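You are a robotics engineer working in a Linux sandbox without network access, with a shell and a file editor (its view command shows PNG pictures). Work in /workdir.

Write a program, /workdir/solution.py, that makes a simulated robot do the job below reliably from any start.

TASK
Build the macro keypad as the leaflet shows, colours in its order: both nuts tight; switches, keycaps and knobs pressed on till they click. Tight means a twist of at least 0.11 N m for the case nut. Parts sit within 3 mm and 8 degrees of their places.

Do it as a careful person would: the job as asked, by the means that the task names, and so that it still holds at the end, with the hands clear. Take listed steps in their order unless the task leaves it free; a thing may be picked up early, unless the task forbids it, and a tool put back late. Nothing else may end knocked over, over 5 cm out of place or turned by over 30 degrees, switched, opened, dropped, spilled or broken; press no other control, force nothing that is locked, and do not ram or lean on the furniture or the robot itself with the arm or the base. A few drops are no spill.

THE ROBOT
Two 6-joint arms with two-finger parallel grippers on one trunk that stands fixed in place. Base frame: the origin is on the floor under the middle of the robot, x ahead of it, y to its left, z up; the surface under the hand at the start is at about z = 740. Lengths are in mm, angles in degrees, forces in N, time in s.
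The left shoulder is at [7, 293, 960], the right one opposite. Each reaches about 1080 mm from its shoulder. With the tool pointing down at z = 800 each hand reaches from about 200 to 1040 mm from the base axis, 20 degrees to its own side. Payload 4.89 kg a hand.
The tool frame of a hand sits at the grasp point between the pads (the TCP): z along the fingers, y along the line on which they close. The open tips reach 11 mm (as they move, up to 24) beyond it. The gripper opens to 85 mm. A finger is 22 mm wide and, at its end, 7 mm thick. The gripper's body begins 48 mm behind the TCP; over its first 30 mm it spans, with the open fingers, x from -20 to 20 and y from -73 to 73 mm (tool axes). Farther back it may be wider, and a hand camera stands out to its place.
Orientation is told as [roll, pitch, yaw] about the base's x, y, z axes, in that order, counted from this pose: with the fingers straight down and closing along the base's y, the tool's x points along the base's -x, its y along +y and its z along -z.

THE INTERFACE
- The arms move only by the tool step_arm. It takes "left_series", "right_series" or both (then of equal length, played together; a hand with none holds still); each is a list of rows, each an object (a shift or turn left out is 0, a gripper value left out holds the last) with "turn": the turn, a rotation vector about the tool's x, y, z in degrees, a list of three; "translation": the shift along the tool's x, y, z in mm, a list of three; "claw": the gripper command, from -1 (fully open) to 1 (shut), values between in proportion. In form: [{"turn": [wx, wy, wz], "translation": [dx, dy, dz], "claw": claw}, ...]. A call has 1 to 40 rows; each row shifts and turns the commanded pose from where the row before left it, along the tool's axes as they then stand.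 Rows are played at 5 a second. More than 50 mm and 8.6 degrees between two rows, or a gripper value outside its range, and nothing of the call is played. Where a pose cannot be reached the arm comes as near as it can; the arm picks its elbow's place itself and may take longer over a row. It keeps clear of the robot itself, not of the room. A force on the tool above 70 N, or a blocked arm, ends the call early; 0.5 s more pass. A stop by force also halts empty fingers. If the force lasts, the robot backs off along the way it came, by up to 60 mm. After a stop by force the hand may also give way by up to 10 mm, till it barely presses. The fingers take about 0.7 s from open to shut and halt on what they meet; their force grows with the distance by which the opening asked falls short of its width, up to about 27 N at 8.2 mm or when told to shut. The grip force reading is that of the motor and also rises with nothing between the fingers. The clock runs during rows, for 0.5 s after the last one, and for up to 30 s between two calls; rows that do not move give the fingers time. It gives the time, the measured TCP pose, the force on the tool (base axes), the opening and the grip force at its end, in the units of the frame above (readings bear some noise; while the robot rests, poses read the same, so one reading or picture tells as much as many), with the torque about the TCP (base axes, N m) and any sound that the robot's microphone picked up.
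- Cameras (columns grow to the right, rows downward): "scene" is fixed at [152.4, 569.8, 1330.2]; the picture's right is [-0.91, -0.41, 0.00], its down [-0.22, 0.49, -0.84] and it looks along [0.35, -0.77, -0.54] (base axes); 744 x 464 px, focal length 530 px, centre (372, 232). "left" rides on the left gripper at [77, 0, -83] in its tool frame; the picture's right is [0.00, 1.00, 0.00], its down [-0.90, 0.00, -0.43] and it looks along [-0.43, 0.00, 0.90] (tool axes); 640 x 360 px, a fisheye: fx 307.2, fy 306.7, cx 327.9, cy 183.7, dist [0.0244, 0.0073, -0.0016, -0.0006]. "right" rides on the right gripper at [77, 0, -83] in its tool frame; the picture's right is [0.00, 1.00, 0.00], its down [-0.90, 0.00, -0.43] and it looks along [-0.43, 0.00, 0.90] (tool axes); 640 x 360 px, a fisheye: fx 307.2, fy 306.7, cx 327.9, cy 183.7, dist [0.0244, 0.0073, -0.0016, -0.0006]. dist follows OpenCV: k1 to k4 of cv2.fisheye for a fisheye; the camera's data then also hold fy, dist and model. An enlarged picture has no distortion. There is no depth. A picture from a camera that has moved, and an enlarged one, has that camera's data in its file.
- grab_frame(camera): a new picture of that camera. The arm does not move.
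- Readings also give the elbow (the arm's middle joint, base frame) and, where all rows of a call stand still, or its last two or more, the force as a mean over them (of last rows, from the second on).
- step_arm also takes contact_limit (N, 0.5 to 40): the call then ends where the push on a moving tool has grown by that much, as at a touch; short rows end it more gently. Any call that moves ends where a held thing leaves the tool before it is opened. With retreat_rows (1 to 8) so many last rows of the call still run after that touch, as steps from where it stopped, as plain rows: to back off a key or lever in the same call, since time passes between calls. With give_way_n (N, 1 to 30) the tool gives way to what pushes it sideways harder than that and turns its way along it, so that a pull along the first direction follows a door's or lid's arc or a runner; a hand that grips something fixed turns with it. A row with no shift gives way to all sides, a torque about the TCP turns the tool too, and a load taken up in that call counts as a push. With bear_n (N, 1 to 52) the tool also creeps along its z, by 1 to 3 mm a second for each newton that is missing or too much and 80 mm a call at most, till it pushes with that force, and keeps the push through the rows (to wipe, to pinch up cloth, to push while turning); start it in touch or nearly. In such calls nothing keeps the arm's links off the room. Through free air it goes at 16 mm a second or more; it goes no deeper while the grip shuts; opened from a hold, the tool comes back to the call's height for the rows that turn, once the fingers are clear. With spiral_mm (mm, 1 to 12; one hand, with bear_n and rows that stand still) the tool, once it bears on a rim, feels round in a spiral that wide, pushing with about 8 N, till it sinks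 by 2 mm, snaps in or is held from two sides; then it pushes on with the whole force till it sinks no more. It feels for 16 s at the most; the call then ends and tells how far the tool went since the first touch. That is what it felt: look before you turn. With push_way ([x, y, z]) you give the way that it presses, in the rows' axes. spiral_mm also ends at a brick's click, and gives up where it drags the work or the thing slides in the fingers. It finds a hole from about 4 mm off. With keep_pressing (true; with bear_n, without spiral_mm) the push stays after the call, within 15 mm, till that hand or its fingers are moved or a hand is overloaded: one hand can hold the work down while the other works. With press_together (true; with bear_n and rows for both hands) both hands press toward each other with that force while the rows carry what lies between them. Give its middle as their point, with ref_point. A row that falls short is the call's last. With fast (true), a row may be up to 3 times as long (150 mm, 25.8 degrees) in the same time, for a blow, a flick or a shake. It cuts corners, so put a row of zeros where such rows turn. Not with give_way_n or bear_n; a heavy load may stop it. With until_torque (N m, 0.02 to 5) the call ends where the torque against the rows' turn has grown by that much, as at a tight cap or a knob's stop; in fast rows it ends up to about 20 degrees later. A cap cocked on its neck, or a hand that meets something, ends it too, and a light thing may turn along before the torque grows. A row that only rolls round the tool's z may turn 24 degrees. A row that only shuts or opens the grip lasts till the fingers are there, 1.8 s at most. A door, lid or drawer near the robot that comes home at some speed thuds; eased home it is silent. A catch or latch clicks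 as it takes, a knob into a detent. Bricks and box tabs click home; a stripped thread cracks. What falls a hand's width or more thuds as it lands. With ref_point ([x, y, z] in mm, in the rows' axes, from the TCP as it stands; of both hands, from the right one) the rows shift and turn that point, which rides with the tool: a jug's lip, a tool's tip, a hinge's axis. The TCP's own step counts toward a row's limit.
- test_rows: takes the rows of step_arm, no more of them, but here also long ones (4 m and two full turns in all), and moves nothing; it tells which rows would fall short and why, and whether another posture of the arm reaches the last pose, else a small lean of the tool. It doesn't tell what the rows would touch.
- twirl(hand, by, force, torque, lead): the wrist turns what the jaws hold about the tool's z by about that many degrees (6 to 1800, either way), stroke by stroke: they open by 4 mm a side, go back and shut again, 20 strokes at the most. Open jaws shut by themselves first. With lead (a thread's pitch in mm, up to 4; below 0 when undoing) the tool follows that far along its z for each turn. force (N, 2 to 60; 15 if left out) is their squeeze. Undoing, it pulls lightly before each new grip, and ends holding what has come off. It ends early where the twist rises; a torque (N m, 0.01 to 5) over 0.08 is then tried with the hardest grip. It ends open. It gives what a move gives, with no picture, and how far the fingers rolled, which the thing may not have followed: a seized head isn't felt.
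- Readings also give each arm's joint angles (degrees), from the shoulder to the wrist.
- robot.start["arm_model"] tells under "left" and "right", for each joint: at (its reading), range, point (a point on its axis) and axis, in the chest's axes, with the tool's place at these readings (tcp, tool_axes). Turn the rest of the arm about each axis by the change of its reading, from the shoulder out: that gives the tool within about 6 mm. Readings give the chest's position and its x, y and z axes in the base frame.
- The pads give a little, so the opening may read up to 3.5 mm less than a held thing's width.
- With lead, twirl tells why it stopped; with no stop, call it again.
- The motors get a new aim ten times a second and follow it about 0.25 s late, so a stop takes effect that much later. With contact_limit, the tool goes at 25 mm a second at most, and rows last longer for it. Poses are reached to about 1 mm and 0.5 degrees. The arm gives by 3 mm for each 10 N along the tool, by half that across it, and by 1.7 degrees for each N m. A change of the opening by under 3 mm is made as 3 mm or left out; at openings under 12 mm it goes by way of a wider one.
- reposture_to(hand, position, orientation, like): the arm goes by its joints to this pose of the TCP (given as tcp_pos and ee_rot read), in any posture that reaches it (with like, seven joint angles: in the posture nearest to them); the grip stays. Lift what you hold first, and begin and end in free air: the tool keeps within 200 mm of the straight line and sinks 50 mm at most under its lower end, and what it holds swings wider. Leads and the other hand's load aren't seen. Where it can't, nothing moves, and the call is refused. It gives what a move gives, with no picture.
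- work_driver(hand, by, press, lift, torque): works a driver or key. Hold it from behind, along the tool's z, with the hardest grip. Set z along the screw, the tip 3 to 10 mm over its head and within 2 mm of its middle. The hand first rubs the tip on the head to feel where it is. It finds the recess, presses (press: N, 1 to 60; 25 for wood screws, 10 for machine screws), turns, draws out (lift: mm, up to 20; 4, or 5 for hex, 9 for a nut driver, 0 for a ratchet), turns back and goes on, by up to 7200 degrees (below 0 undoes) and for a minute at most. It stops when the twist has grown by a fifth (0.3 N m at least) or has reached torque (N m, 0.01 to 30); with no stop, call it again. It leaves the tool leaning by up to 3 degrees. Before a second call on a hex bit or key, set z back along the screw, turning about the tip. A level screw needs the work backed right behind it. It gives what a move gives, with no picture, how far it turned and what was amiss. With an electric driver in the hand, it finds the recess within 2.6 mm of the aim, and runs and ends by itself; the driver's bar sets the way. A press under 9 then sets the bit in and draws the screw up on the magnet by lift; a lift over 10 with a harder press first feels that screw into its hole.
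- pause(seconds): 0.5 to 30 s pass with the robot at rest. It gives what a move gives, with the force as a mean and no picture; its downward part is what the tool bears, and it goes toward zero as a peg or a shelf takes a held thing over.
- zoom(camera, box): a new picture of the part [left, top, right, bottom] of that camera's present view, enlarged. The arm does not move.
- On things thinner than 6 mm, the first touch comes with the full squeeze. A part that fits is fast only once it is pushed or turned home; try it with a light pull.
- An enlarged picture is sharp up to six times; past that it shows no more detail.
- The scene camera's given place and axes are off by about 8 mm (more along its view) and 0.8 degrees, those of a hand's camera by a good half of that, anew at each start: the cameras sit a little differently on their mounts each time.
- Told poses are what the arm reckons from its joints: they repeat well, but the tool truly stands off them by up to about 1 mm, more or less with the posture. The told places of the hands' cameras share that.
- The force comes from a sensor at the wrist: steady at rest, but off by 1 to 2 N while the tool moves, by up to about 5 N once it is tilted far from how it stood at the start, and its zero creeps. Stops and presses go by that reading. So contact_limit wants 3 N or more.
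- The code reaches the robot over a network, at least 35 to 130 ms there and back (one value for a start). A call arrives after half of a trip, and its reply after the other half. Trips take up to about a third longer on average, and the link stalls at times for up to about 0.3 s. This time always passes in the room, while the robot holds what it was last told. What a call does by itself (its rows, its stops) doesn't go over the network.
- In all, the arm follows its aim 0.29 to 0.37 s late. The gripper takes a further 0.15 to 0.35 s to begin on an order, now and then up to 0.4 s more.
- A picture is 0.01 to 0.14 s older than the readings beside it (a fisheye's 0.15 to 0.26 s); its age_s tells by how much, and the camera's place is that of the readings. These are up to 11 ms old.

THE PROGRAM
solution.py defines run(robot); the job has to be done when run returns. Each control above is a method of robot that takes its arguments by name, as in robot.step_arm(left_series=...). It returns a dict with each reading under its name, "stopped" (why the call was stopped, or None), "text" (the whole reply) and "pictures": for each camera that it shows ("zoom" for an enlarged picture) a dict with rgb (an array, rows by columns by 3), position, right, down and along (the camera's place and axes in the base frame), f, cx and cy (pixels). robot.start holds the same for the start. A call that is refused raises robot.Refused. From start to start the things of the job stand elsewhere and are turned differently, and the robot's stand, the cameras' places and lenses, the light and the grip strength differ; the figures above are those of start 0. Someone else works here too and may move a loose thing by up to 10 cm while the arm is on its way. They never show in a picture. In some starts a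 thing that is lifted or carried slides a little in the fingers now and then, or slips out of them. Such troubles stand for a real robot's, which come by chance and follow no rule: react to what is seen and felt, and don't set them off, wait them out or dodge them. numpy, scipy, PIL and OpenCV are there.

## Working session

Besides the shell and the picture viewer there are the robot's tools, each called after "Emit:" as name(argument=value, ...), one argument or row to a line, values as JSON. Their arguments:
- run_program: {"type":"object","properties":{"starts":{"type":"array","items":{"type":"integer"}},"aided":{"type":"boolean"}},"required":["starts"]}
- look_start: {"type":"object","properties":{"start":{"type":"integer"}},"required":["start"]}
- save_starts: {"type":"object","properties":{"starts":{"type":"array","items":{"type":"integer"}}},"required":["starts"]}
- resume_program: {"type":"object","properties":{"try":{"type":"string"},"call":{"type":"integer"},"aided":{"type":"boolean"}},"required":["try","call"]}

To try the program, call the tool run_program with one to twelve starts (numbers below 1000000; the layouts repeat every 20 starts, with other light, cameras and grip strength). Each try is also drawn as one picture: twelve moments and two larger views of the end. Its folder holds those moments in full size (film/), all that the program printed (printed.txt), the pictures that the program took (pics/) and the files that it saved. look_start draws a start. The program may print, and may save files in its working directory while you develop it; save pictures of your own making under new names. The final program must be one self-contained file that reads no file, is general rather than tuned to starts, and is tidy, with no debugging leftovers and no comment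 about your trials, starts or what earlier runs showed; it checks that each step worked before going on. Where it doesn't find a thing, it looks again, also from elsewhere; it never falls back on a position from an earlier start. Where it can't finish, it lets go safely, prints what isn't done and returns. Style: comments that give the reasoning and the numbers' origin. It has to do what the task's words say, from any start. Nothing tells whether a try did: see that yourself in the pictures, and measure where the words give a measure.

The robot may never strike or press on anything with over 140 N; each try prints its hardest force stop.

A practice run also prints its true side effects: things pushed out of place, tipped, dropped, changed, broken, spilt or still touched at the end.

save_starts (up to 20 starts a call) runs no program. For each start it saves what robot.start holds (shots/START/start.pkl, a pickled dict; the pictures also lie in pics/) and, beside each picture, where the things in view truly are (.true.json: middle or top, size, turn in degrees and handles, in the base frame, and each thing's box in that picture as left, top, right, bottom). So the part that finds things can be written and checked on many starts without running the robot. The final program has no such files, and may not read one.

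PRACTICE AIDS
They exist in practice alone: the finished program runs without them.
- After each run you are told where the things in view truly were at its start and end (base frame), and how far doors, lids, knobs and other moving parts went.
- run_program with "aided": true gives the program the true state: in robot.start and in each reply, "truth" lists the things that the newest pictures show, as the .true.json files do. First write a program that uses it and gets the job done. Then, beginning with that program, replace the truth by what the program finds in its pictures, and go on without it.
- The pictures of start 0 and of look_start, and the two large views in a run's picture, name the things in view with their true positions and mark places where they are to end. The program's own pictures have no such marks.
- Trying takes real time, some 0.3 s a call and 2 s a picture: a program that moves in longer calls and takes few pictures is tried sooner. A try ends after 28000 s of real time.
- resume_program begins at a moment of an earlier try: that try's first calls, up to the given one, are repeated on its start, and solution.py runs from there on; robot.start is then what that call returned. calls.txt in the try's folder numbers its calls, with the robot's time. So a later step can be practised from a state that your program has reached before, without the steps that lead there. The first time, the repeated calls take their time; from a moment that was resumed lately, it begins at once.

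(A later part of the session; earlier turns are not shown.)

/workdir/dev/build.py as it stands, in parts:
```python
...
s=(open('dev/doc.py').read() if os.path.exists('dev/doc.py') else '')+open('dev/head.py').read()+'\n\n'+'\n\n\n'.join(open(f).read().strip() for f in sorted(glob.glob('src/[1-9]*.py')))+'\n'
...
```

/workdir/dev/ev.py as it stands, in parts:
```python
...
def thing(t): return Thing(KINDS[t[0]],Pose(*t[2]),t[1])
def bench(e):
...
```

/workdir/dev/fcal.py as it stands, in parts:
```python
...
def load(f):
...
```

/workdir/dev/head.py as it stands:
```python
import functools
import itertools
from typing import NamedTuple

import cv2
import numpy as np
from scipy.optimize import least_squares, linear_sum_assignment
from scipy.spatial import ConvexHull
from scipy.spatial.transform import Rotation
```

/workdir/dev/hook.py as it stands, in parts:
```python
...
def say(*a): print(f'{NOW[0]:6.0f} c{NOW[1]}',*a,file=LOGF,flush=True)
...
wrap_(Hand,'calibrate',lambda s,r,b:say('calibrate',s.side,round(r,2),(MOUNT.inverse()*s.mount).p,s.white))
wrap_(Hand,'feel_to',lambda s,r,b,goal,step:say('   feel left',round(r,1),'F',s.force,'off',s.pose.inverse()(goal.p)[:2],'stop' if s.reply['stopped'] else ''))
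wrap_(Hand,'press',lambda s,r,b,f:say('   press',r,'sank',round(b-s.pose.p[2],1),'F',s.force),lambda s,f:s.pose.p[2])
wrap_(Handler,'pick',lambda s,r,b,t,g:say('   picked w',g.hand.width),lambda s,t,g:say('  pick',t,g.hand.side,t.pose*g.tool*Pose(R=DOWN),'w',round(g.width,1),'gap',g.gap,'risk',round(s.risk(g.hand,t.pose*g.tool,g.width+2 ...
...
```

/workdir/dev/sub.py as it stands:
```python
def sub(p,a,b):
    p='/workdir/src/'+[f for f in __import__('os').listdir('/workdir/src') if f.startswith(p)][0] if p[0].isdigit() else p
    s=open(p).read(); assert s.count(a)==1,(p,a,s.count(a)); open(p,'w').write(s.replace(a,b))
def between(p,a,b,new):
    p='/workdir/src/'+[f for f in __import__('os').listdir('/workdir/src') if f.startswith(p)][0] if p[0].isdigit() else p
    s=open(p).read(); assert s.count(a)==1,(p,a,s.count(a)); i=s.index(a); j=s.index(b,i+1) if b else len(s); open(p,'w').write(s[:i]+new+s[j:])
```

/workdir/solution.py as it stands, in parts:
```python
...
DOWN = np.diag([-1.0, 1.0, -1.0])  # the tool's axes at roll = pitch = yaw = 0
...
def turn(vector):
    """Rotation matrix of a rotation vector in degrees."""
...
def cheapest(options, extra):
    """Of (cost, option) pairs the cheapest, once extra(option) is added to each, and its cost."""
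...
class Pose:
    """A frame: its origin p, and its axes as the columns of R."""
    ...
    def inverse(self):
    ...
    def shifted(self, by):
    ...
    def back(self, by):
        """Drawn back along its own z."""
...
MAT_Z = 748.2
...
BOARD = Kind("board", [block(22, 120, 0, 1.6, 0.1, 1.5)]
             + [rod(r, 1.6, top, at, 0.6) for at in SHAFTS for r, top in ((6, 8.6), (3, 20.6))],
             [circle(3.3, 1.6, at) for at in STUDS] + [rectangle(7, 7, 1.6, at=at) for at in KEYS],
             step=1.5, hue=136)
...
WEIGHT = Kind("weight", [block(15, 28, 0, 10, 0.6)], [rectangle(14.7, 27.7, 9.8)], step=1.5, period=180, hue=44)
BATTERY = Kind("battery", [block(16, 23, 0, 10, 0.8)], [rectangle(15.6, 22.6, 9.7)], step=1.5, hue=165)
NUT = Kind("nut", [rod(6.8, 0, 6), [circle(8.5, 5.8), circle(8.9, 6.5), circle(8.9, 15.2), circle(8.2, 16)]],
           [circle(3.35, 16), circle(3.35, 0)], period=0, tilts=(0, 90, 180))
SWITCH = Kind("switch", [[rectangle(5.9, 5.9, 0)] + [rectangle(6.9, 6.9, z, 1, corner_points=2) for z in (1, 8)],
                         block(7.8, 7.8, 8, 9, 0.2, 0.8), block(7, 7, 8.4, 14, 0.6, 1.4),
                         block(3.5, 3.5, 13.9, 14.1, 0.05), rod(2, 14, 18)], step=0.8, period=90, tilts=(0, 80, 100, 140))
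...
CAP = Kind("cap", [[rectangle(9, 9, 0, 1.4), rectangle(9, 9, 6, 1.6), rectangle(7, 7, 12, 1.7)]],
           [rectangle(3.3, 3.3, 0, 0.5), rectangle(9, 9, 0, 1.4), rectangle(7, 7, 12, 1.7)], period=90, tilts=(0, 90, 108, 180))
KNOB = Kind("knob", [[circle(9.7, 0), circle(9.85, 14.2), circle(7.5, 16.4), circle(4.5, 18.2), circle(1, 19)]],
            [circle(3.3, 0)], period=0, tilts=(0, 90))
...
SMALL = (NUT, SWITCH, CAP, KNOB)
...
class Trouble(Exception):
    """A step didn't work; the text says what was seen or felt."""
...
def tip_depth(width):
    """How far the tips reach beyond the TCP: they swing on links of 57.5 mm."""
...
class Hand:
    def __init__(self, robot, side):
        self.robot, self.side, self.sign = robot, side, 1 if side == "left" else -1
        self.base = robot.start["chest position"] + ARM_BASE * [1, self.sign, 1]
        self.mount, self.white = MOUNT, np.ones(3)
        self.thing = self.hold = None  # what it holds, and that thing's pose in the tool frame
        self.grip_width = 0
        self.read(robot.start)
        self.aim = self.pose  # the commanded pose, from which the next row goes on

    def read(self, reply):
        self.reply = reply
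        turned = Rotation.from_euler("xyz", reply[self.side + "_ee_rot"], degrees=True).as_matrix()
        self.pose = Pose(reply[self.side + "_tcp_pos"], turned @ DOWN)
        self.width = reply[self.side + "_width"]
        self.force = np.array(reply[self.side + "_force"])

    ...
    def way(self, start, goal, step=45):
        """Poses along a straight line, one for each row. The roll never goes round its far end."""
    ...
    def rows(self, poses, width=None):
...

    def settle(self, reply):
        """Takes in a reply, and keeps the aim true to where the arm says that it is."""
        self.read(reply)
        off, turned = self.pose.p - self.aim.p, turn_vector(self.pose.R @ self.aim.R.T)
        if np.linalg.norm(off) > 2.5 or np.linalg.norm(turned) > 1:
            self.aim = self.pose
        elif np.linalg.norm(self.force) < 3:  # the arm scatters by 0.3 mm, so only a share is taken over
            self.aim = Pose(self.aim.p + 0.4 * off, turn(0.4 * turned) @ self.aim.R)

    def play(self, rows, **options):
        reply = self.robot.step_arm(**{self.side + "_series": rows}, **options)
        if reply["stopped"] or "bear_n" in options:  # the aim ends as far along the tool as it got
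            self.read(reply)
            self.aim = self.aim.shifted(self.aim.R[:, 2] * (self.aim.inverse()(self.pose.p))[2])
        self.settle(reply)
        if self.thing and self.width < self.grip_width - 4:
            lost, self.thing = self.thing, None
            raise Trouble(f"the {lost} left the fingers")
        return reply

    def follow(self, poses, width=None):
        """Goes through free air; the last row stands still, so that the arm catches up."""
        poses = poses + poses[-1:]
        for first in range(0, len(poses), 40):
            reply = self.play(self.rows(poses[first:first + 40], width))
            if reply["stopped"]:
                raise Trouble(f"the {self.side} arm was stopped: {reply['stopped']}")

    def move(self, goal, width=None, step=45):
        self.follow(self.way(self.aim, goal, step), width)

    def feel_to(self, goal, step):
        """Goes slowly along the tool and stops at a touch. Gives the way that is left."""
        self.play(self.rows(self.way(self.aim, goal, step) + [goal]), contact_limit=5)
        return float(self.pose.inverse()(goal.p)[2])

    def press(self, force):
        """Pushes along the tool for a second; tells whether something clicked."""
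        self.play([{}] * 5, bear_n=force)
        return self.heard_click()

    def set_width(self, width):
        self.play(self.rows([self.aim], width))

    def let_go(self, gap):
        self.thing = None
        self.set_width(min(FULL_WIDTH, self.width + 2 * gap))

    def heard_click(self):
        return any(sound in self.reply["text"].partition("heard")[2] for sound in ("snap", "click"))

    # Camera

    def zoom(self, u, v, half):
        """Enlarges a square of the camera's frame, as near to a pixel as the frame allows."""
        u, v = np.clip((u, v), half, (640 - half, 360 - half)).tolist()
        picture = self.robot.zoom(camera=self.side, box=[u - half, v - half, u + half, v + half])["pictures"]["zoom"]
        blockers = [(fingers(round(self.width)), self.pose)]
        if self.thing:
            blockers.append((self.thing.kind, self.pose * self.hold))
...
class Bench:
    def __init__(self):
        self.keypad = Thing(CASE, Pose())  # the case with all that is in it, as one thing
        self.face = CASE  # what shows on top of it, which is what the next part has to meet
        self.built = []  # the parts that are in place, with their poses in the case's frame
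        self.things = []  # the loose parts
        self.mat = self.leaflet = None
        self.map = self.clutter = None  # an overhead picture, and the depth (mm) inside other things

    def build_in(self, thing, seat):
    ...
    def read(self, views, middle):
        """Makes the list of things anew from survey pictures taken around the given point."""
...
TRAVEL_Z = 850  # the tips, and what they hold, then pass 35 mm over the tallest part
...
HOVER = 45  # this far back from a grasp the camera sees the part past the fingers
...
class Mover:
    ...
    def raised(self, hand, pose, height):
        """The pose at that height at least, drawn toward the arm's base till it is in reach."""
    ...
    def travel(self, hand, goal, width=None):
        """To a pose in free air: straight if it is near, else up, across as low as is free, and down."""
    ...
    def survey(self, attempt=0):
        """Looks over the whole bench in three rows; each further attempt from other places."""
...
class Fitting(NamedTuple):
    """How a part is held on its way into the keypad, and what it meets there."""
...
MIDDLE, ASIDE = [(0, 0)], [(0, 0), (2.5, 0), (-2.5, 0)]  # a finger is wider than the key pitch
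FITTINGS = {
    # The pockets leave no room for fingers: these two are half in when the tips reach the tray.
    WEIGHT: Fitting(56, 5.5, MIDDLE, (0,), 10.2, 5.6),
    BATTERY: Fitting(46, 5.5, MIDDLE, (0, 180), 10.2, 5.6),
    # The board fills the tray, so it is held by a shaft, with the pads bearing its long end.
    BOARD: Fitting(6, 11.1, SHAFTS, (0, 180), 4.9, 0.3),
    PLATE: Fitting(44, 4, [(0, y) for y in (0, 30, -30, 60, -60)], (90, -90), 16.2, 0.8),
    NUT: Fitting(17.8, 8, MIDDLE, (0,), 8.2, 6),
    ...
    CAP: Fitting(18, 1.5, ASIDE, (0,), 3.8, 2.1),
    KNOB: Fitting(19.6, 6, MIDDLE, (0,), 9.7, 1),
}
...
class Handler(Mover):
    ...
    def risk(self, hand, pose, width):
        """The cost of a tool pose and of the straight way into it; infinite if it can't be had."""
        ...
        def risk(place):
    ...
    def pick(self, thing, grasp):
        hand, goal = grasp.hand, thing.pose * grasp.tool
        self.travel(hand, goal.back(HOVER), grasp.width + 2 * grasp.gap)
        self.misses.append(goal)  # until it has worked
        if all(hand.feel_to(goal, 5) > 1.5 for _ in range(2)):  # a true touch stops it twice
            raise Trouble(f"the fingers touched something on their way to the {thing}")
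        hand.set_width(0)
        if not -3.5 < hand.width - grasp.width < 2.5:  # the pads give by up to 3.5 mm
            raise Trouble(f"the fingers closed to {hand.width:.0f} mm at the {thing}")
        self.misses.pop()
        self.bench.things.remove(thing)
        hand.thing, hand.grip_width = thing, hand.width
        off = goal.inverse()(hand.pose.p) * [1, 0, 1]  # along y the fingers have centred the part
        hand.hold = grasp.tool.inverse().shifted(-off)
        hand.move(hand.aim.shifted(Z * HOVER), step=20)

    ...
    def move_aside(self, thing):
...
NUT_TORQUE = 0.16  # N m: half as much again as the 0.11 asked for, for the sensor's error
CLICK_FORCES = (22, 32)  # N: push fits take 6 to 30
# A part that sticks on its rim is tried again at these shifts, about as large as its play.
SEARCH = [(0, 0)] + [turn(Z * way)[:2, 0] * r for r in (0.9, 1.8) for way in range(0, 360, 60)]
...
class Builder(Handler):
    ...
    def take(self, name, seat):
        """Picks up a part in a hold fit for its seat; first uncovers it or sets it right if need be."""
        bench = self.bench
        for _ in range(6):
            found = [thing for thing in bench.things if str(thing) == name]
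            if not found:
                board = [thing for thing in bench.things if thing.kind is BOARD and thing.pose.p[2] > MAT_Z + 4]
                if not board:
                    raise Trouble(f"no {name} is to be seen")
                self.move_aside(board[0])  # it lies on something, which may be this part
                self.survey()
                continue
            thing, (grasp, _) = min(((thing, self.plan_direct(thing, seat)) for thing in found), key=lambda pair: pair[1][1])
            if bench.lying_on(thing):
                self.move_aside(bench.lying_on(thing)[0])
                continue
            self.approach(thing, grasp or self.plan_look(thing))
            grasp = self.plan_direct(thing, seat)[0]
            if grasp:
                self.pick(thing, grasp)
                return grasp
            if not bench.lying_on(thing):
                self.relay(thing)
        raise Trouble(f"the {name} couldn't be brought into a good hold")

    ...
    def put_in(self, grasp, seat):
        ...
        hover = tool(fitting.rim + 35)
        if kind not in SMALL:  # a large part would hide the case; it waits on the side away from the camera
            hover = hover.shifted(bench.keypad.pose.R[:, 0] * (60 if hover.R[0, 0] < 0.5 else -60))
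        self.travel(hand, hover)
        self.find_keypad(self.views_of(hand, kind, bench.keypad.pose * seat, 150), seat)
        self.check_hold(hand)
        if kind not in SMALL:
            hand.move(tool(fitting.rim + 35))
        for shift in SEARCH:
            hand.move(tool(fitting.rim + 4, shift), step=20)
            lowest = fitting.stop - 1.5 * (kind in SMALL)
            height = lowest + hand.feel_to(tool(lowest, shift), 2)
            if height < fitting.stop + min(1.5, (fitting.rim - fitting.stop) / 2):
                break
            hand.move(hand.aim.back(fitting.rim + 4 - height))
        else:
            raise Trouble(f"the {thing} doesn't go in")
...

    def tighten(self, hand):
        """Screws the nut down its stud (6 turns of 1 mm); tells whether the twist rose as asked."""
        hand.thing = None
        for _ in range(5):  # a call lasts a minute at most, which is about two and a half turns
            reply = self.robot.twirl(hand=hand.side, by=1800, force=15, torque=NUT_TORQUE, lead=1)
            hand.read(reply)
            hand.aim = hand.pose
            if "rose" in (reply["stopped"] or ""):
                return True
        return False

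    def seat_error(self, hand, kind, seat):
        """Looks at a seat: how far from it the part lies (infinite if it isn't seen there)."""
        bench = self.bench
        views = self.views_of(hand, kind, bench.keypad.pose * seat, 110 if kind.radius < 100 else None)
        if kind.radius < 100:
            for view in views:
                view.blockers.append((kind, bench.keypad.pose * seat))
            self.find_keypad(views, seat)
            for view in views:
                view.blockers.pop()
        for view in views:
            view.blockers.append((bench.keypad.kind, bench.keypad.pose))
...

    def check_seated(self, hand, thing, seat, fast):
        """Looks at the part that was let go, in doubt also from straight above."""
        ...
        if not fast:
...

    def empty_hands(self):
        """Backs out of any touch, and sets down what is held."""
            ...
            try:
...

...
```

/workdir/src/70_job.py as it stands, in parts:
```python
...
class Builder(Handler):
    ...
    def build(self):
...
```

View /tmp/m.png

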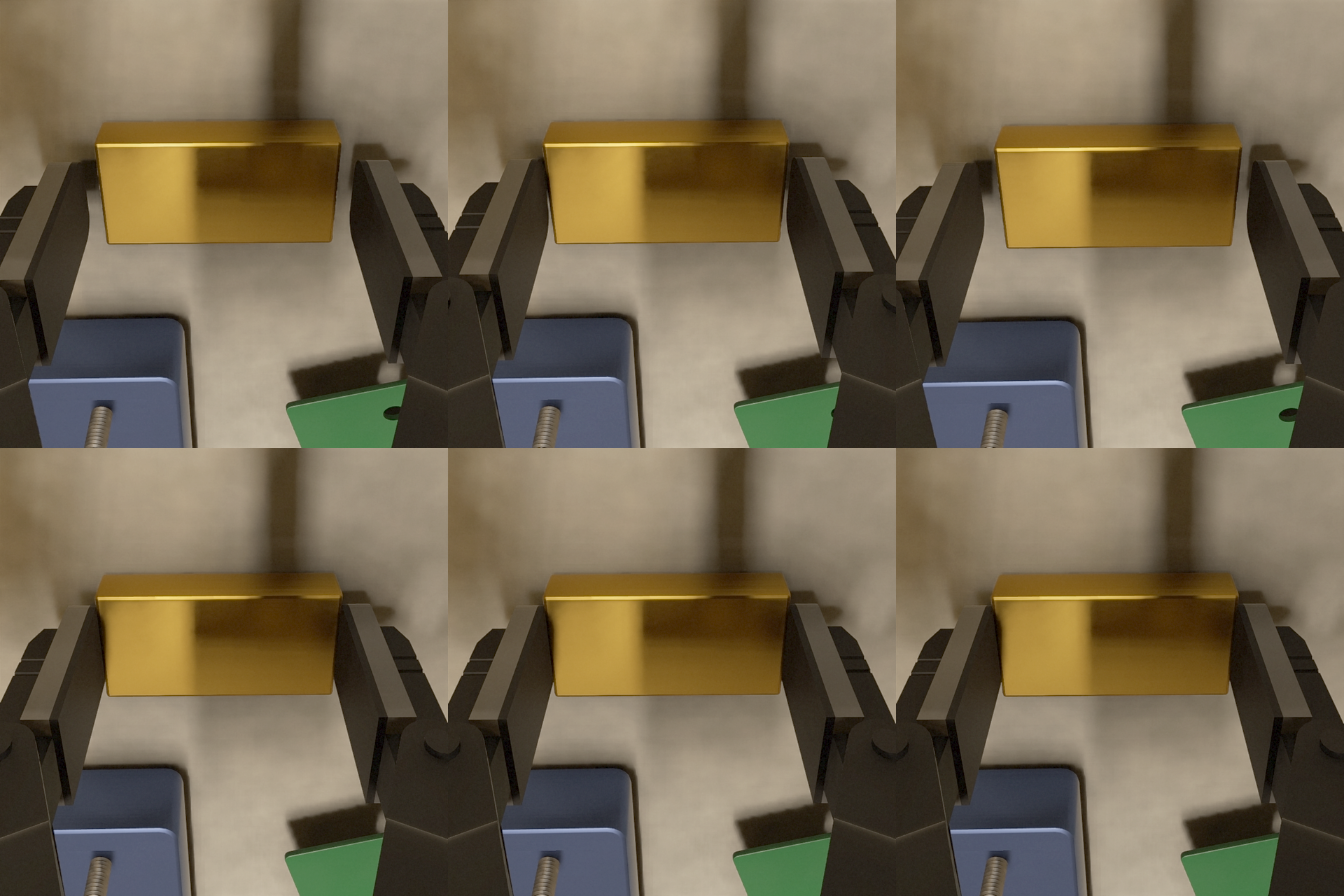

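```bash
cd /workdir; export OMP_NUM_THREADS=1 OPENBLAS_NUM_THREADS=1; cat > /tmp/e.py <<'E'
exec(open('/workdir/dev/sub.py').read())
between('60','    # The pockets leave no room','    # The board fills','''    # The pockets leave no room for fingers: these two drop in from where the tips reach the tray.
    # Closing fingers rebound, and ride up over a wide part unless they overlap it by 6 mm or so.
    WEIGHT: Fitting(56, 3, MIDDLE, (0,), 10.2, 7.6),
    BATTERY: Fitting(46, 3, MIDDLE, (0, 180), 10.2, 7.6),
''')
sub('60','PLATE: Fitting(44, 4, [(0, y) for y in (0, 30, -30, 60, -60)], (90, -90), 16.2, 0.8)','PLATE: Fitting(44, 2, [(0, y) for y in (0, 30, -30, 60, -60)], (90, -90), 16.2, 2.4)')
sub('60','KNOB: Fitting(19.6, 6,','KNOB: Fitting(19.6, 5,')
between('40','    def play(self','    def move(self','''    def play(self, rows, **options):
        reply = self.robot.step_arm(**{self.side + "_series": rows}, **options)
        self.read(reply)
        if "the measured one" in self.stopped:
            self.aim = self.pose
        elif self.stopped or "bear_n" in options:  # the aim ends as far along the tool as it got
            self.aim = self.aim.shifted(self.aim.R[:, 2] * (self.aim.inverse()(self.pose.p))[2])
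        self.settle()
        if self.thing and self.width < self.grip_width - 4:
            lost, self.thing = self.thing, None
            raise Trouble(f"the {lost} left the fingers")

    def follow(self, poses, width=None):
        """Goes through free air; the last rows stand still, so that the arm catches up."""
        poses, stops = poses + 2 * poses[-1:], 0
        while poses:
            leg, poses = poses[:40], poses[40:]
            self.play(self.rows(leg, width))
            if self.stopped:
                stops += 1
                if "left the tool" not in self.stopped or stops > 2:
                    raise Trouble(f"the {self.side} arm was stopped: {self.stopped}")
                # Something came free that only touched the fingers, or what is held is still there.
                k = np.argmin([np.linalg.norm(pose.p - self.pose.p) for pose in leg])
                poses = self.way(self.aim, leg[k]) + leg[k:] + poses

''')
sub('40','''    def settle(self, reply):
        """Takes in a reply, and keeps the aim true to where the arm says that it is."""
        self.read(reply)
''','''    def settle(self):
        """Keeps the aim true to where the arm says that it is."""
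''')
sub('40','''        self.reply = reply
''','''        self.stopped = reply.get("stopped") or ""
        self.clicks += any(sound in reply.get("text", "").partition("heard")[2] for sound in ("snap", "click"))
''')
sub('40','        self.grip_width = 0\n','        self.grip_width = self.clicks = 0\n')
between('40','    def press(self','    def set_width','''    def press(self, force):
        """Pushes along the tool for a second."""
        self.play([{}] * 5, bear_n=force)

''')
between('40','    def set_width(self','    def let_go','''    def set_width(self, width):
        self.play(self.rows([self.aim], width))
        if self.stopped:  # a rebound of the fingers counts as a loss and ends the call
            self.play(self.rows([self.aim], width))

''')
between('40','    def heard_click(self','    # Camera','')
between('70','        for shift in SEARCH:','    def tighten','''        clicks = hand.clicks
        for shift in SEARCH:
            hand.move(tool(fitting.rim + 4, shift), step=20)
            lowest = fitting.stop - 1.5 * (kind in SMALL)
            height = lowest + hand.feel_to(tool(lowest, shift), 2)
            if height < fitting.stop + min(1.5, (fitting.rim - fitting.stop) / 2):
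                break
            hand.move(hand.aim.back(fitting.rim + 4 - height))
        else:
            raise Trouble(f"the {thing} doesn't go in")
        if kind is NUT:
            self.tighten(hand)
        else:
            if kind in (SWITCH, CAP) and hand.clicks == clicks:  # a knob would slide in the fingers first
                hand.press(CLICK_FORCES[0])
            hand.let_go(3.5)
        hand.move(hand.aim.back(HOVER), step=20)
        if kind in (SWITCH, CAP, KNOB) and hand.clicks == clicks:
            self.check_seated(hand, thing, seat, fitting.stop + 2)
            if not self.press_home(hand, kind, seat):
                print(f"No click was heard from the {thing}.")
        self.check_seated(hand, thing, seat, 2.2)
        bench.build_in(thing, seat)

    def press_home(self, hand, kind, seat):
        """Presses on a part's top with the shut fingers; tells whether it clicked."""
        top = seat.p + Z * (kind.points[:, 2].max() + tip_depth(0))
        # Closed along the row of keys, the fingertips are narrower than the key pitch.
        tools = [self.bench.keypad.pose * Pose(top, turn(Z * yaw) @ DOWN) for yaw in (0, 180)]
        tool = cheapest([(0, tool) for tool in tools], lambda tool: self.risk(hand, tool, 0))[0]
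        if tool is None:
            raise Trouble(f"there is no room to press on the {kind.name}")
        clicks = hand.clicks
        self.travel(hand, tool.back(HOVER), 0)
        hand.move(tool.back(10), step=20)
        hand.feel_to(tool.back(-1), 2)
        for force in CLICK_FORCES:
            if hand.clicks == clicks:
                hand.press(force)
        hand.move(tool.back(HOVER - 15), step=20)
        hand.set_width(40)
        return hand.clicks > clicks

''')
between('70','    def tighten(','    def seat_error','''    def tighten(self, hand):
        """Screws the nut down its stud, 6 turns of 1 mm, till the twist has risen as asked."""
        hand.thing = None
        for _ in range(5):  # a call lasts a minute at most, which is about two and a half turns
            hand.read(self.robot.twirl(hand=hand.side, by=1800, force=15, torque=NUT_TORQUE, lead=1))
            hand.aim = hand.pose
            if "rose" in hand.stopped:
                return
        raise Trouble("the nut doesn't get tight")

''')
between('70','    def check_seated(','    def empty_hands','''    def check_seated(self, hand, thing, seat, tolerance):
        """Looks at the part that was let go, in doubt also from straight above."""
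        if self.seat_error(hand, thing.kind, seat) > tolerance:
            self.travel(hand, self.raised(hand, hand.aim * Pose((-55, 0, -15)), TRAVEL_Z))
            if self.seat_error(hand, thing.kind, seat) > tolerance + 0.8:
                raise Trouble(f"the {thing} isn't home")

''')
sub('70','CLICK_FORCES = (22, 32)  # N: push fits take 6 to 30','CLICK_FORCES = (22, 33, 40)  # N: push fits take 6 to 30')
between('70','            found = [thing for thing in bench.things','            thing, (grasp, _)','''            if bench.uncovered:
                self.survey()
            found = [thing for thing in bench.things if str(thing) == name]
            if not found:
                board = [thing for thing in bench.things if thing.kind is BOARD and thing.pose.p[2] > MAT_Z + 4]
                if not board:
                    raise Trouble(f"no {name} is to be seen")
                self.move_aside(board[0])  # it lies on something, which may be this part
                continue
''')
sub('50','''        self.mat = self.leaflet = None
''','''        self.uncovered = False  # whether something that lay on other things was lifted since the survey
        self.mat = self.leaflet = None
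''')
sub('50','''        self.things = []
        self.map = O''','''        self.things, self.uncovered = [], False
        self.map = O''')
sub('60','''        self.bench.things.remove(thing)
''','''        self.bench.things.remove(thing)
        self.bench.uncovered |= thing.kind is BOARD and thing.pose.p[2] > MAT_Z + 4
''')
sub('/workdir/dev/hook.py',"'stop' if s.reply['stopped'] else ''","'stop' if s.stopped else ''")
sub('/workdir/dev/hook.py',"say('   press',r,'sank'","say('   press',f,'sank'")
E
python /tmp/e.py; grep -n "reply\b" src/*.py | cut -c1-150; python dev/build.py; python -m pyflakes solution.py 2>&1 | head; python -c "
import pickle;d=pickle.load(open('shots/0/start.pkl','rb'));print(d.keys()); print(d['text'][-300:] if 'text' in d else '')"
```

```text
src/40_hand.py:115:    def read(self, reply):
src/40_hand.py:116:        self.stopped = reply.get("stopped") or ""
src/40_hand.py:117:        self.clicks += any(sound in reply.get("text", "").partition("heard")[2] for sound in ("snap", "click"))
src/40_hand.py:118:        turned = Rotation.from_euler("xyz", reply[self.side + "_ee_rot"], degrees=True).as_matrix()
src/40_hand.py:119:        self.pose = Pose(reply[self.side + "_tcp_pos"], turned @ DOWN)
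src/40_hand.py:120:        self.width = reply[self.side + "_width"]
src/40_hand.py:121:        self.force = np.array(reply[self.side + "_force"])
src/40_hand.py:189:        reply = self.robot.step_arm(**{self.side + "_series": rows}, **options)
src/40_hand.py:190:        self.read(reply)
1811 lines
python3.13: No module named pyflakes
dict_keys(['stopped', 'text', 'time_s', 'left_tcp_pos', 'left_ee_rot', 'left_force', 'left_wrist_torque', 'left_width', 'left_grasp_force', 'left_joint angles', 'left_elbow', 'right_tcp_pos', 'right_ee_rot', 'right_force', 'right_wrist_torque', 'right_width', 'right_grasp_force', 'right_joint angles', 'right_elbow', 'chest position', 'chest axes', 'pictures', 'arm_model'])
0.0, 0.0, 0.0]
right_wrist_torque: [0.0, 0.0, 0.0]
right_width: 85.2
right_grasp_force: 0.0
right_joint angles: [-27.5, -11.8, 0.0, 110.7, 98.9, 90.0, -27.5]
right_elbow: [-12.9, -374.1, 1376.1]
chest position: [0.1, -0.0, 960.0]
chest axes: [[1.0, 0.0004, 0.0], [-0.0004, 1.0, 0.0], [0.0, 0.0, 1.0]]
```

```bash
cd /workdir
cat > dev/sum.py <<'E'
import sys,glob,re
for f in sorted(glob.glob(f'/workdir/runs/{sys.argv[1]}_start*/log.txt'),key=lambda f:int(re.search(r'start(\d+)',f)[1])):
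    L=open(f).read().split('\n'); print('==',f.split('/')[-2],[l for l in L if 'END' in l],'relays',sum('set down' in l for l in L))
    for l in L:
        if 'TROUBLE' in l or 'thud' in l or 'crack' in l or 'left the tool' in l or 'Error' in l: print('  ',' '.join(l.split())[:110])
E
```

```text
(no output)
```

Emit:
run_program(
  starts=[0,2,5,7,12,13,16,18],
)

```text
start 0: the program ran to its end; ended at 1243 s after 489 calls; force stops 0; side effects: none; picture: runs/025_start0/film.png
truly, at the start (base frame, mm): brass weight middle [665.0, 50.0, 753.0], turned -179.0 degrees; battery pack middle [626.0, 184.0, 753.0], turned 60.0 degrees; circuit board middle [643.0, -76.0, 769.0], turned 83.0 degrees; switch plate middle [715.0, -122.0, 752.0], turned -83.0 degrees; case nut middle [668.0, -278.0, 756.0], turned 48.0 degrees; case nut middle [663.0, -326.0, 756.0], turned 76.0 degrees; keypad switch middle [360.0, -16.0, 749.0], turned 30.0 degrees; keypad switch middle [536.0, 211.0, 757.0], turned -81.0 degrees; keypad switch middle [362.0, 59.0, 749.0], turned 17.0 degrees; keypad switch middle [453.0, 93.0, 749.0], turned -82.0 degrees; keypad switch middle [483.0, 226.0, 757.0], turned 97.0 degrees; keypad switch middle [498.0, 47.0, 757.0], turned -9.0 degrees; red blank keycap middle [580.0, -354.0, 754.0], turned 129.0 degrees; orange blank keycap middle [512.0, -398.0, 754.0], turned -159.0 degrees; yellow blank keycap middle [456.0, -268.0, 750.0], turned -127.0 degrees; green blank keycap middle [471.0, -212.0, 754.0], turned -137.0 degrees
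truly, at the end (base frame, mm): brass weight middle [558.0, -51.0, 758.0], turned -90.0 degrees; battery pack middle [558.0, -141.0, 758.0], turned -90.0 degrees; circuit board middle [558.0, -96.0, 774.0], turned -90.0 degrees; switch plate middle [558.0, -96.0, 769.0], turned -90.0 degrees; case nut middle [566.0, -204.0, 781.0], turned 22.0 degrees; case nut middle [566.0, 12.0, 781.0], turned 65.0 degrees; keypad switch middle [558.0, -54.0, 774.0], turned -90.0 degrees; keypad switch middle [558.0, -111.0, 774.0], turned -90.0 degrees; keypad switch middle [558.0, -73.0, 774.0], turned -91.0 degrees; keypad switch middle [558.0, -35.0, 774.0], turned 90.0 degrees; keypad switch middle [558.0, -92.0, 774.0], turned 0.0 degrees; keypad switch middle [558.0, -16.0, 774.0], turned 1.0 degrees; red blank keycap middle [558.0, -16.0, 786.0], turned 180.0 degrees; orange blank keycap middle [558.0, -35.0, 786.0], turned 90.0 degrees; yellow blank keycap middle [558.0, -54.0, 786.0], turned 180.0 degrees; green blank keycap middle [558.0, -73.0, 786.0], turned 180.0 degrees
yellow cap, attempt 1: the fingers touched something on their way to the yellow cap
built 20 sim 1243.2

start 2: the program ran to its end; ended at 1240 s after 500 calls; force stops 0; side effects: none; picture: runs/025_start2/film.png
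truly, at the start (base frame, mm): brass weight middle [655.0, 101.0, 753.0], turned 74.0 degrees; battery pack middle [678.0, 197.0, 753.0], turned 86.0 degrees; circuit board middle [631.0, -110.0, 769.0], turned -88.0 degrees; switch plate middle [729.0, -97.0, 752.0], turned -90.0 degrees; case nut middle [634.0, -270.0, 756.0], turned 33.0 degrees; case nut middle [826.0, -380.0, 748.0], turned 176.0 degrees; keypad switch middle [383.0, -9.0, 749.0], turned 138.0 degrees; keypad switch middle [552.0, 222.0, 757.0], turned -93.0 degrees; keypad switch middle [475.0, 118.0, 757.0], turned 109.0 degrees; keypad switch middle [510.0, 89.0, 757.0], turned 100.0 degrees; keypad switch middle [428.0, 68.0, 749.0], turned -120.0 degrees; keypad switch middle [379.0, 155.0, 749.0], turned 135.0 degrees; red blank keycap middle [477.0, -179.0, 754.0], turned 79.0 degrees; orange blank keycap middle [482.0, -265.0, 754.0], turned -55.0 degrees; yellow blank keycap middle [495.0, -223.0, 754.0], turned -58.0 degrees; green blank keycap middle [461.0, -383.0, 750.0], turned 91.0 degrees
truly, at the end (base frame, mm): brass weight middle [557.0, -50.0, 758.0], turned 90.0 degrees; battery pack middle [558.0, -141.0, 758.0], turned -89.0 degrees; circuit board middle [558.0, -96.0, 774.0], turned -90.0 degrees; switch plate middle [558.0, -95.0, 769.0], turned -90.0 degrees; case nut middle [566.0, 12.0, 781.0], turned 6.0 degrees; case nut middle [566.0, -204.0, 781.0], turned 153.0 degrees; keypad switch middle [557.0, -15.0, 774.0], turned -180.0 degrees; keypad switch middle [558.0, -91.0, 774.0], turned -180.0 degrees; keypad switch middle [558.0, -72.0, 774.0], turned 90.0 degrees; keypad switch middle [558.0, -34.0, 774.0], turned -90.0 degrees; keypad switch middle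 [558.0, -53.0, 774.0], turned -180.0 degrees; keypad switch middle [558.0, -110.0, 774.0], turned 90.0 degrees; red blank keycap middle [557.0, -15.0, 786.0], turned 91.0 degrees; orange blank keycap middle [558.0, -34.0, 786.0], turned 180.0 degrees; yellow blank keycap middle [558.0, -53.0, 786.0], turned -90.0 degrees; green blank keycap middle [558.0, -72.0, 786.0], turned 0.0 degrees
plate, attempt 1: the plate left the fingers
built 20 sim 1240.2

start 5: the program ran to its end; ended at 1257 s after 510 calls; force stops 0; side effects: none; picture: runs/025_start5/film.png
truly, at the start (base frame, mm): brass weight middle [764.0, 277.0, 753.0], turned -154.0 degrees; battery pack middle [760.0, 393.0, 750.0], turned 91.0 degrees; circuit board middle [735.0, 164.0, 768.0], turned -83.0 degrees; switch plate middle [780.0, 81.0, 752.0], turned -86.0 degrees; case nut middle [675.0, -131.0, 756.0], turned 152.0 degrees; case nut middle [724.0, -256.0, 756.0], turned 85.0 degrees; keypad switch middle [536.0, 379.0, 757.0], turned -7.0 degrees; keypad switch middle [621.0, 231.0, 757.0], turned 174.0 degrees; keypad switch middle [611.0, 332.0, 757.0], turned -120.0 degrees; keypad switch middle [491.0, 325.0, 749.0], turned 50.0 degrees; keypad switch middle [425.0, 171.0, 749.0], turned 29.0 degrees; keypad switch middle [499.0, 148.0, 748.0], turned -152.0 degrees; red blank keycap middle [596.0, -229.0, 754.0], turned 169.0 degrees; orange blank keycap middle [536.0, -211.0, 754.0], turned 4.0 degrees; yellow blank keycap middle [626.0, -147.0, 754.0], turned -103.0 degrees; green blank keycap middle [507.0, -261.0, 746.0], turned -85.0 degrees
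truly, at the end (base frame, mm): brass weight middle [610.0, 98.0, 758.0], turned -89.0 degrees; battery pack middle [611.0, 9.0, 758.0], turned -90.0 degrees; circuit board middle [610.0, 54.0, 774.0], turned -90.0 degrees; switch plate middle [610.0, 54.0, 769.0], turned -90.0 degrees; case nut middle [618.0, 162.0, 781.0], turned 119.0 degrees; case nut middle [618.0, -54.0, 781.0], turned 53.0 degrees; keypad switch middle [610.0, 134.0, 774.0], turned -89.0 degrees; keypad switch middle [610.0, 115.0, 774.0], turned 90.0 degrees; keypad switch middle [610.0, 77.0, 774.0], turned 180.0 degrees; keypad switch middle [610.0, 58.0, 774.0], turned 0.0 degrees; keypad switch middle [610.0, 96.0, 774.0], turned 0.0 degrees; keypad switch middle [610.0, 39.0, 774.0], turned 90.0 degrees; red blank keycap middle [610.0, 134.0, 786.0], turned -90.0 degrees; orange blank keycap middle [610.0, 115.0, 786.0], turned -90.0 degrees; yellow blank keycap middle [610.0, 96.0, 786.0], turned 180.0 degrees; green blank keycap middle [610.0, 77.0, 786.0], turned 0.0 degrees
red cap, attempt 1: the fingers closed to 0 mm at the red cap
built 20 sim 1256.6

start 7: the program ran to its end; ended at 505 s after 220 calls; force stops 0; side effects: none; picture: runs/025_start7/film.png
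truly, at the start (base frame, mm): brass weight middle [769.0, 61.0, 753.0], turned 109.0 degrees; battery pack middle [692.0, 350.0, 753.0], turned -25.0 degrees; circuit board middle [798.0, 85.0, 768.0], turned -92.0 degrees; switch plate middle [829.0, 53.0, 752.0], turned -90.0 degrees; case nut middle [723.0, -170.0, 756.0], turned 178.0 degrees; case nut middle [926.0, -207.0, 748.0], turned 152.0 degrees; keypad switch middle [529.0, 178.0, 749.0], turned 143.0 degrees; keypad switch middle [604.0, 373.0, 757.0], turned 106.0 degrees; keypad switch middle [666.0, 207.0, 757.0], turned -48.0 degrees; keypad switch middle [551.0, 219.0, 748.0], turned -92.0 degrees; keypad switch middle [578.0, 175.0, 757.0], turned -46.0 degrees; keypad switch middle [446.0, 278.0, 749.0], turned -32.0 degrees; red blank keycap middle [663.0, -221.0, 754.0], turned 20.0 degrees; orange blank keycap middle [578.0, -36.0, 754.0], turned -112.0 degrees; yellow blank keycap middle [671.0, -257.0, 754.0], turned -17.0 degrees; green blank keycap middle [592.0, -132.0, 754.0], turned -40.0 degrees
truly, at the end (base frame, mm): brass weight middle [658.0, 97.0, 758.0], turned 90.0 degrees; battery pack middle [658.0, 8.0, 758.0], turned -90.0 degrees; circuit board middle [658.0, 52.0, 774.0], turned -90.0 degrees; switch plate middle [658.0, 52.0, 769.0], turned -90.0 degrees; case nut middle [667.0, 160.0, 781.0], turned 172.0 degrees; case nut middle [1007.0, -223.0, 748.0], turned 153.0 degrees; keypad switch middle [529.0, 178.0, 749.0], turned 143.0 degrees; keypad switch middle [604.0, 373.0, 757.0], turned 106.0 degrees; keypad switch middle [666.0, 207.0, 757.0], turned -48.0 degrees; keypad switch middle [551.0, 219.0, 748.0], turned -92.0 degrees; keypad switch middle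 [578.0, 175.0, 757.0], turned -46.0 degrees; keypad switch middle [446.0, 278.0, 749.0], turned -32.0 degrees; red blank keycap middle [663.0, -221.0, 754.0], turned 20.0 degrees; orange blank keycap middle [578.0, -36.0, 754.0], turned -112.0 degrees; yellow blank keycap middle [671.0, -257.0, 754.0], turned -17.0 degrees; green blank keycap middle [592.0, -132.0, 754.0], turned -40.0 degrees
nut, attempt 1: the fingers closed to 0 mm at the nut
nut, attempt 2: the nut is out of reach
nut, attempt 3: the nut is out of reach
Stopped because the nut is out of reach. Not built in: nut, switch, switch, switch, switch, switch, switch, red cap, orange cap, yellow cap, green cap, blue cap, white cap, knob, knob.
built 5 sim 504.8

start 12: the program ran to its end; ended at 493 s after 209 calls; force stops 0; side effects: none; picture: runs/025_start12/film.png
truly, at the start (base frame, mm): brass weight middle [804.0, 152.0, 753.0], turned -49.0 degrees; battery pack middle [785.0, 239.0, 753.0], turned 142.0 degrees; circuit board middle [841.0, 3.0, 768.0], turned -89.0 degrees; switch plate middle [879.0, -47.0, 752.0], turned -90.0 degrees; case nut middle [760.0, -230.0, 756.0], turned -100.0 degrees; case nut middle [967.0, -326.0, 748.0], turned 143.0 degrees; keypad switch middle [644.0, 50.0, 757.0], turned 44.0 degrees; keypad switch middle [480.0, 133.0, 749.0], turned 61.0 degrees; keypad switch middle [638.0, 129.0, 757.0], turned -31.0 degrees; keypad switch middle [629.0, 207.0, 757.0], turned -4.0 degrees; keypad switch middle [603.0, 241.0, 748.0], turned 1.0 degrees; keypad switch middle [542.0, 86.0, 749.0], turned 49.0 degrees; red blank keycap middle [647.0, -323.0, 754.0], turned -156.0 degrees; orange blank keycap middle [711.0, -232.0, 754.0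], turned 32.0 degrees; yellow blank keycap middle [514.0, -374.0, 746.0], turned -85.0 degrees; green blank keycap middle [707.0, -334.0, 754.0], turned 112.0 degrees
truly, at the end (base frame, mm): brass weight middle [706.0, -1.0, 758.0], turned 90.0 degrees; battery pack middle [707.0, -92.0, 758.0], turned -89.0 degrees; circuit board middle [707.0, -46.0, 774.0], turned -90.0 degrees; switch plate middle [707.0, -46.0, 769.0], turned -90.0 degrees; case nut middle [714.0, 62.0, 781.0], turned -131.0 degrees; case nut middle [967.0, -326.0, 748.0], turned 143.0 degrees; keypad switch middle [644.0, 50.0, 757.0], turned 44.0 degrees; keypad switch middle [480.0, 133.0, 749.0], turned 61.0 degrees; keypad switch middle [638.0, 129.0, 757.0], turned -31.0 degrees; keypad switch middle [629.0, 207.0, 757.0], turned -4.0 degrees; keypad switch middle [603.0, 241.0, 748.0], turned 1.0 degrees; keypad switch middle [542.0, 86.0, 749.0], turned 49.0 degrees; red blank keycap middle [647.0, -323.0, 754.0], turned -156.0 degrees; orange blank keycap middle [711.0, -232.0, 754.0], turned 32.0 degrees; yellow blank keycap middle [514.0, -374.0, 746.0], turned -85.0 degrees; green blank keycap middle [707.0, -334.0, 754.0], turned 112.0 degrees
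nut, attempt 1: the nut is out of reach
nut, attempt 2: the nut is out of reach
nut, attempt 3: the nut is out of reach
Stopped because the nut is out of reach. Not built in: nut, switch, switch, switch, switch, switch, switch, red cap, orange cap, yellow cap, green cap, blue cap, white cap, knob, knob.
built 5 sim 492.8

start 13: the program ran to its end; ended at 1264 s after 567 calls; force stops 0; side effects: none; picture: runs/025_start13/film.png
truly, at the start (base frame, mm): brass weight middle [667.0, 151.0, 753.0], turned -114.0 degrees; battery pack middle [713.0, 339.0, 751.0], turned -177.0 degrees; circuit board middle [672.0, -3.0, 768.0], turned -74.0 degrees; switch plate middle [729.0, 3.0, 752.0], turned -90.0 degrees; case nut middle [751.0, -153.0, 756.0], turned -131.0 degrees; case nut middle [678.0, -366.0, 748.0], turned -44.0 degrees; keypad switch middle [453.0, 155.0, 749.0], turned -89.0 degrees; keypad switch middle [580.0, 327.0, 757.0], turned -13.0 degrees; keypad switch middle [446.0, 197.0, 748.0], turned 148.0 degrees; keypad switch middle [488.0, 297.0, 757.0], turned 76.0 degrees; keypad switch middle [504.0, 184.0, 757.0], turned 32.0 degrees; keypad switch middle [337.0, 188.0, 749.0], turned 108.0 degrees; red blank keycap middle [395.0, -187.0, 746.0], turned -9.0 degrees; orange blank keycap middle [405.0, -237.0, 746.0], turned -18.0 degrees; yellow blank keycap middle [578.0, -287.0, 754.0], turned -82.0 degrees; green blank keycap middle [483.0, -295.0, 754.0], turned -65.0 degrees
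truly, at the end (base frame, mm): brass weight middle [558.0, 48.0, 758.0], turned 90.0 degrees; battery pack middle [558.0, -42.0, 758.0], turned -90.0 degrees; circuit board middle [558.0, 3.0, 774.0], turned -90.0 degrees; switch plate middle [558.0, 3.0, 769.0], turned -90.0 degrees; case nut middle [567.0, 111.0, 781.0], turned -139.0 degrees; case nut middle [566.0, -105.0, 781.0], turned -167.0 degrees; keypad switch middle [559.0, 83.0, 774.0], turned -1.0 degrees; keypad switch middle [558.0, -12.0, 774.0], turned 0.0 degrees; keypad switch middle [558.0, 7.0, 774.0], turned 90.0 degrees; keypad switch middle [559.0, 64.0, 774.0], turned -1.0 degrees; keypad switch middle [559.0, 45.0, 774.0], turned 0.0 degrees; keypad switch middle [558.0, 26.0, 774.0], turned -1.0 degrees; red blank keycap middle [559.0, 83.0, 786.0], turned 89.0 degrees; orange blank keycap middle [559.0, 64.0, 786.0], turned 180.0 degrees; yellow blank keycap middle [559.0, 45.0, 786.0], turned -90.0 degrees; green blank keycap middle [558.0, 26.0, 786.0], turned -91.0 degrees
switch, attempt 1: the switch left the fingers
switch, attempt 2: the fingers closed to 4 mm at the switch
built 20 sim 1263.5

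start 16: the program did not end by itself; ended at 27 s after 32 calls; force stops 0; side effects: none; picture: runs/025_start16/film.png
truly, at the start (base frame, mm): brass weight middle [795.0, 21.0, 753.0], turned 179.0 degrees; circuit board middle [801.0, 65.0, 769.0], turned -90.0 degrees; switch plate middle [879.0, -147.0, 752.0], turned -90.0 degrees; case nut middle [929.0, -291.0, 749.0], turned -91.0 degrees; case nut middle [885.0, -412.0, 756.0], turned -114.0 degrees; keypad switch middle [630.0, 109.0, 757.0], turned 49.0 degrees; keypad switch middle [548.0, -64.0, 749.0], turned 141.0 degrees; keypad switch middle [516.0, -14.0, 749.0], turned 28.0 degrees; keypad switch middle [639.0, -54.0, 757.0], turned -52.0 degrees; keypad switch middle [478.0, 22.0, 749.0], turned -172.0 degrees; keypad switch middle [589.0, 187.0, 749.0], turned -166.0 degrees; red blank keycap middle [597.0, -363.0, 746.0], turned -115.0 degrees; orange blank keycap middle [737.0, -382.0, 754.0], turned -27.0 degrees; yellow blank keycap middle [590.0, -416.0, 746.0], turned 84.0 degrees; green blank keycap middle [660.0, -445.0, 754.0], turned 155.0 degrees; blue blank keycap middle [697.0, -356.0, 754.0], turned 128.0 degrees
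truly, at the end (base frame, mm): brass weight middle [795.0, 21.0, 753.0], turned 179.0 degrees; battery pack middle [806.0, 160.0, 753.0], turned 71.0 degrees; circuit board middle [801.0, 65.0, 769.0], turned -90.0 degrees; switch plate middle [879.0, -147.0, 752.0], turned -90.0 degrees; case nut middle [929.0, -291.0, 749.0], turned -91.0 degrees; case nut middle [885.0, -412.0, 756.0], turned -114.0 degrees; keypad switch middle [630.0, 109.0, 757.0], turned 49.0 degrees; keypad switch middle [548.0, -64.0, 749.0], turned 141.0 degrees; keypad switch middle [516.0, -14.0, 749.0], turned 28.0 degrees; keypad switch middle [639.0, -54.0, 757.0], turned -52.0 degrees; keypad switch middle [478.0, 22.0, 749.0], turned -172.0 degrees; keypad switch middle [589.0, 187.0, 749.0], turned -166.0 degrees; red blank keycap middle [597.0, -363.0, 746.0], turned -115.0 degrees; orange blank keycap middle [737.0, -382.0, 754.0], turned -27.0 degrees; yellow blank keycap middle [590.0, -416.0, 746.0], turned 84.0 degrees; green blank keycap middle [660.0, -445.0, 754.0], turned 155.0 degrees

start 18: the program ran to its end; ended at 1378 s after 574 calls; force stops 0; side effects: none; picture: runs/025_start18/film.png
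truly, at the start (base frame, mm): brass weight middle [862.0, 90.0, 753.0], turned -35.0 degrees; battery pack middle [820.0, 214.0, 753.0], turned -174.0 degrees; circuit board middle [859.0, 42.0, 769.0], turned 68.0 degrees; switch plate middle [879.0, -97.0, 752.0], turned -90.0 degrees; case nut middle [761.0, -229.0, 757.0], turned 167.0 degrees; case nut middle [793.0, -441.0, 748.0], turned -164.0 degrees; keypad switch middle [503.0, 15.0, 749.0], turned -74.0 degrees; keypad switch middle [672.0, 229.0, 757.0], turned 88.0 degrees; keypad switch middle [728.0, 140.0, 757.0], turned -138.0 degrees; keypad switch middle [712.0, 59.0, 757.0], turned 15.0 degrees; keypad switch middle [555.0, 108.0, 749.0], turned -97.0 degrees; keypad switch middle [649.0, -12.0, 757.0], turned -35.0 degrees; red blank keycap middle [646.0, -398.0, 754.0], turned -81.0 degrees; orange blank keycap middle [550.0, -398.0, 746.0], turned 95.0 degrees; yellow blank keycap middle [653.0, -228.0, 754.0], turned 80.0 degrees; green blank keycap middle [560.0, -327.0, 746.0], turned -175.0 degrees
truly, at the end (base frame, mm): brass weight middle [709.0, -52.0, 758.0], turned -91.0 degrees; battery pack middle [709.0, -142.0, 758.0], turned -90.0 degrees; circuit board middle [709.0, -98.0, 774.0], turned -90.0 degrees; switch plate middle [710.0, -98.0, 769.0], turned -90.0 degrees; case nut middle [717.0, -205.0, 781.0], turned -161.0 degrees; case nut middle [718.0, 11.0, 781.0], turned 111.0 degrees; keypad switch middle [710.0, -75.0, 774.0], turned 179.0 degrees; keypad switch middle [709.0, -113.0, 774.0], turned 0.0 degrees; keypad switch middle [710.0, -56.0, 774.0], turned 180.0 degrees; keypad switch middle [710.0, -37.0, 774.0], turned 179.0 degrees; keypad switch middle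 [710.0, -94.0, 774.0], turned 179.0 degrees; keypad switch middle [710.0, -18.0, 774.0], turned -1.0 degrees; red blank keycap middle [710.0, -18.0, 786.0], turned 0.0 degrees; orange blank keycap middle [710.0, -37.0, 786.0], turned -1.0 degrees; yellow blank keycap middle [710.0, -56.0, 786.0], turned -1.0 degrees; green blank keycap middle [710.0, -75.0, 786.0], turned 180.0 degrees
weight, attempt 1: the weight left the fingers
knob, attempt 1: the knob doesn't go in
built 20 sim 1377.8
```

```bash
cd /workdir; python dev/sum.py 025; cat runs/025_start16/printed.txt | tail -5; ls runs/025_start16; tail -2 runs/025_start16/log.txt; free -g | head -2; df -h . | tail -1
```

```text
== 025_start0 ['  1243 c489 END built 20 real 1846'] relays 2
   949 c339 TROUBLE the fingers touched something on their way to the yellow cap
== 025_start2 ['  1240 c500 END built 20 real 1827'] relays 3
   203 c127 ! step_arm stopped in row 4 (left hand): the held thing left the tool; the commanded pose is now the 
   203 c127 TROUBLE the plate left the fingers
== 025_start5 ['  1257 c510 END built 20 real 1927'] relays 2
   920 c327 TROUBLE the fingers closed to 0 mm at the red cap
== 025_start7 ['   505 c220 END built 5 real 905'] relays 1
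   437 c180 TROUBLE the fingers closed to 0 mm at the nut
   454 c200 TROUBLE the nut is out of reach
   482 c218 TROUBLE the nut is out of reach
== 025_start12 ['   493 c209 END built 5 real 877'] relays 1
   422 c170 TROUBLE the nut is out of reach
   440 c189 TROUBLE the nut is out of reach
   471 c207 TROUBLE the nut is out of reach
== 025_start13 ['  1264 c567 END built 20 real 1871'] relays 5
   763 c271 ! step_arm stopped in row 3 (left hand): the held thing left the tool; the commanded pose is now the 
   763 c271 TROUBLE the switch left the fingers
   815 c299 TROUBLE the fingers closed to 4 mm at the switch
   820 c302 ! step_arm None heard: thud
== 025_start16 [] relays 0
== 025_start18 ['  1378 c574 END built 20 real 2078'] relays 3
   169 c91 ! step_arm stopped in row 5 (left hand): the held thing left the tool; the commanded pose is now the m
   169 c91 TROUBLE the weight left the fingers
   1282 c522 TROUBLE the knob doesn't go in
calls.txt
events.pkl
film
film.png
log.txt
pics
printed.txt
solution.py
    10 c9 calibrate left 0.87 [-4.82 -3.32  0.02] [1.12 1.01 0.87]
    15 c14 calibrate right 0.94 [2.83 0.19 2.2 ] [1.09 1.02 0.9 ]
               total        used        free      shared  buff/cache   available
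Mem:               3           0           3           0           0           3
/dev/vda        252G  3.6G   78G   5% /
```

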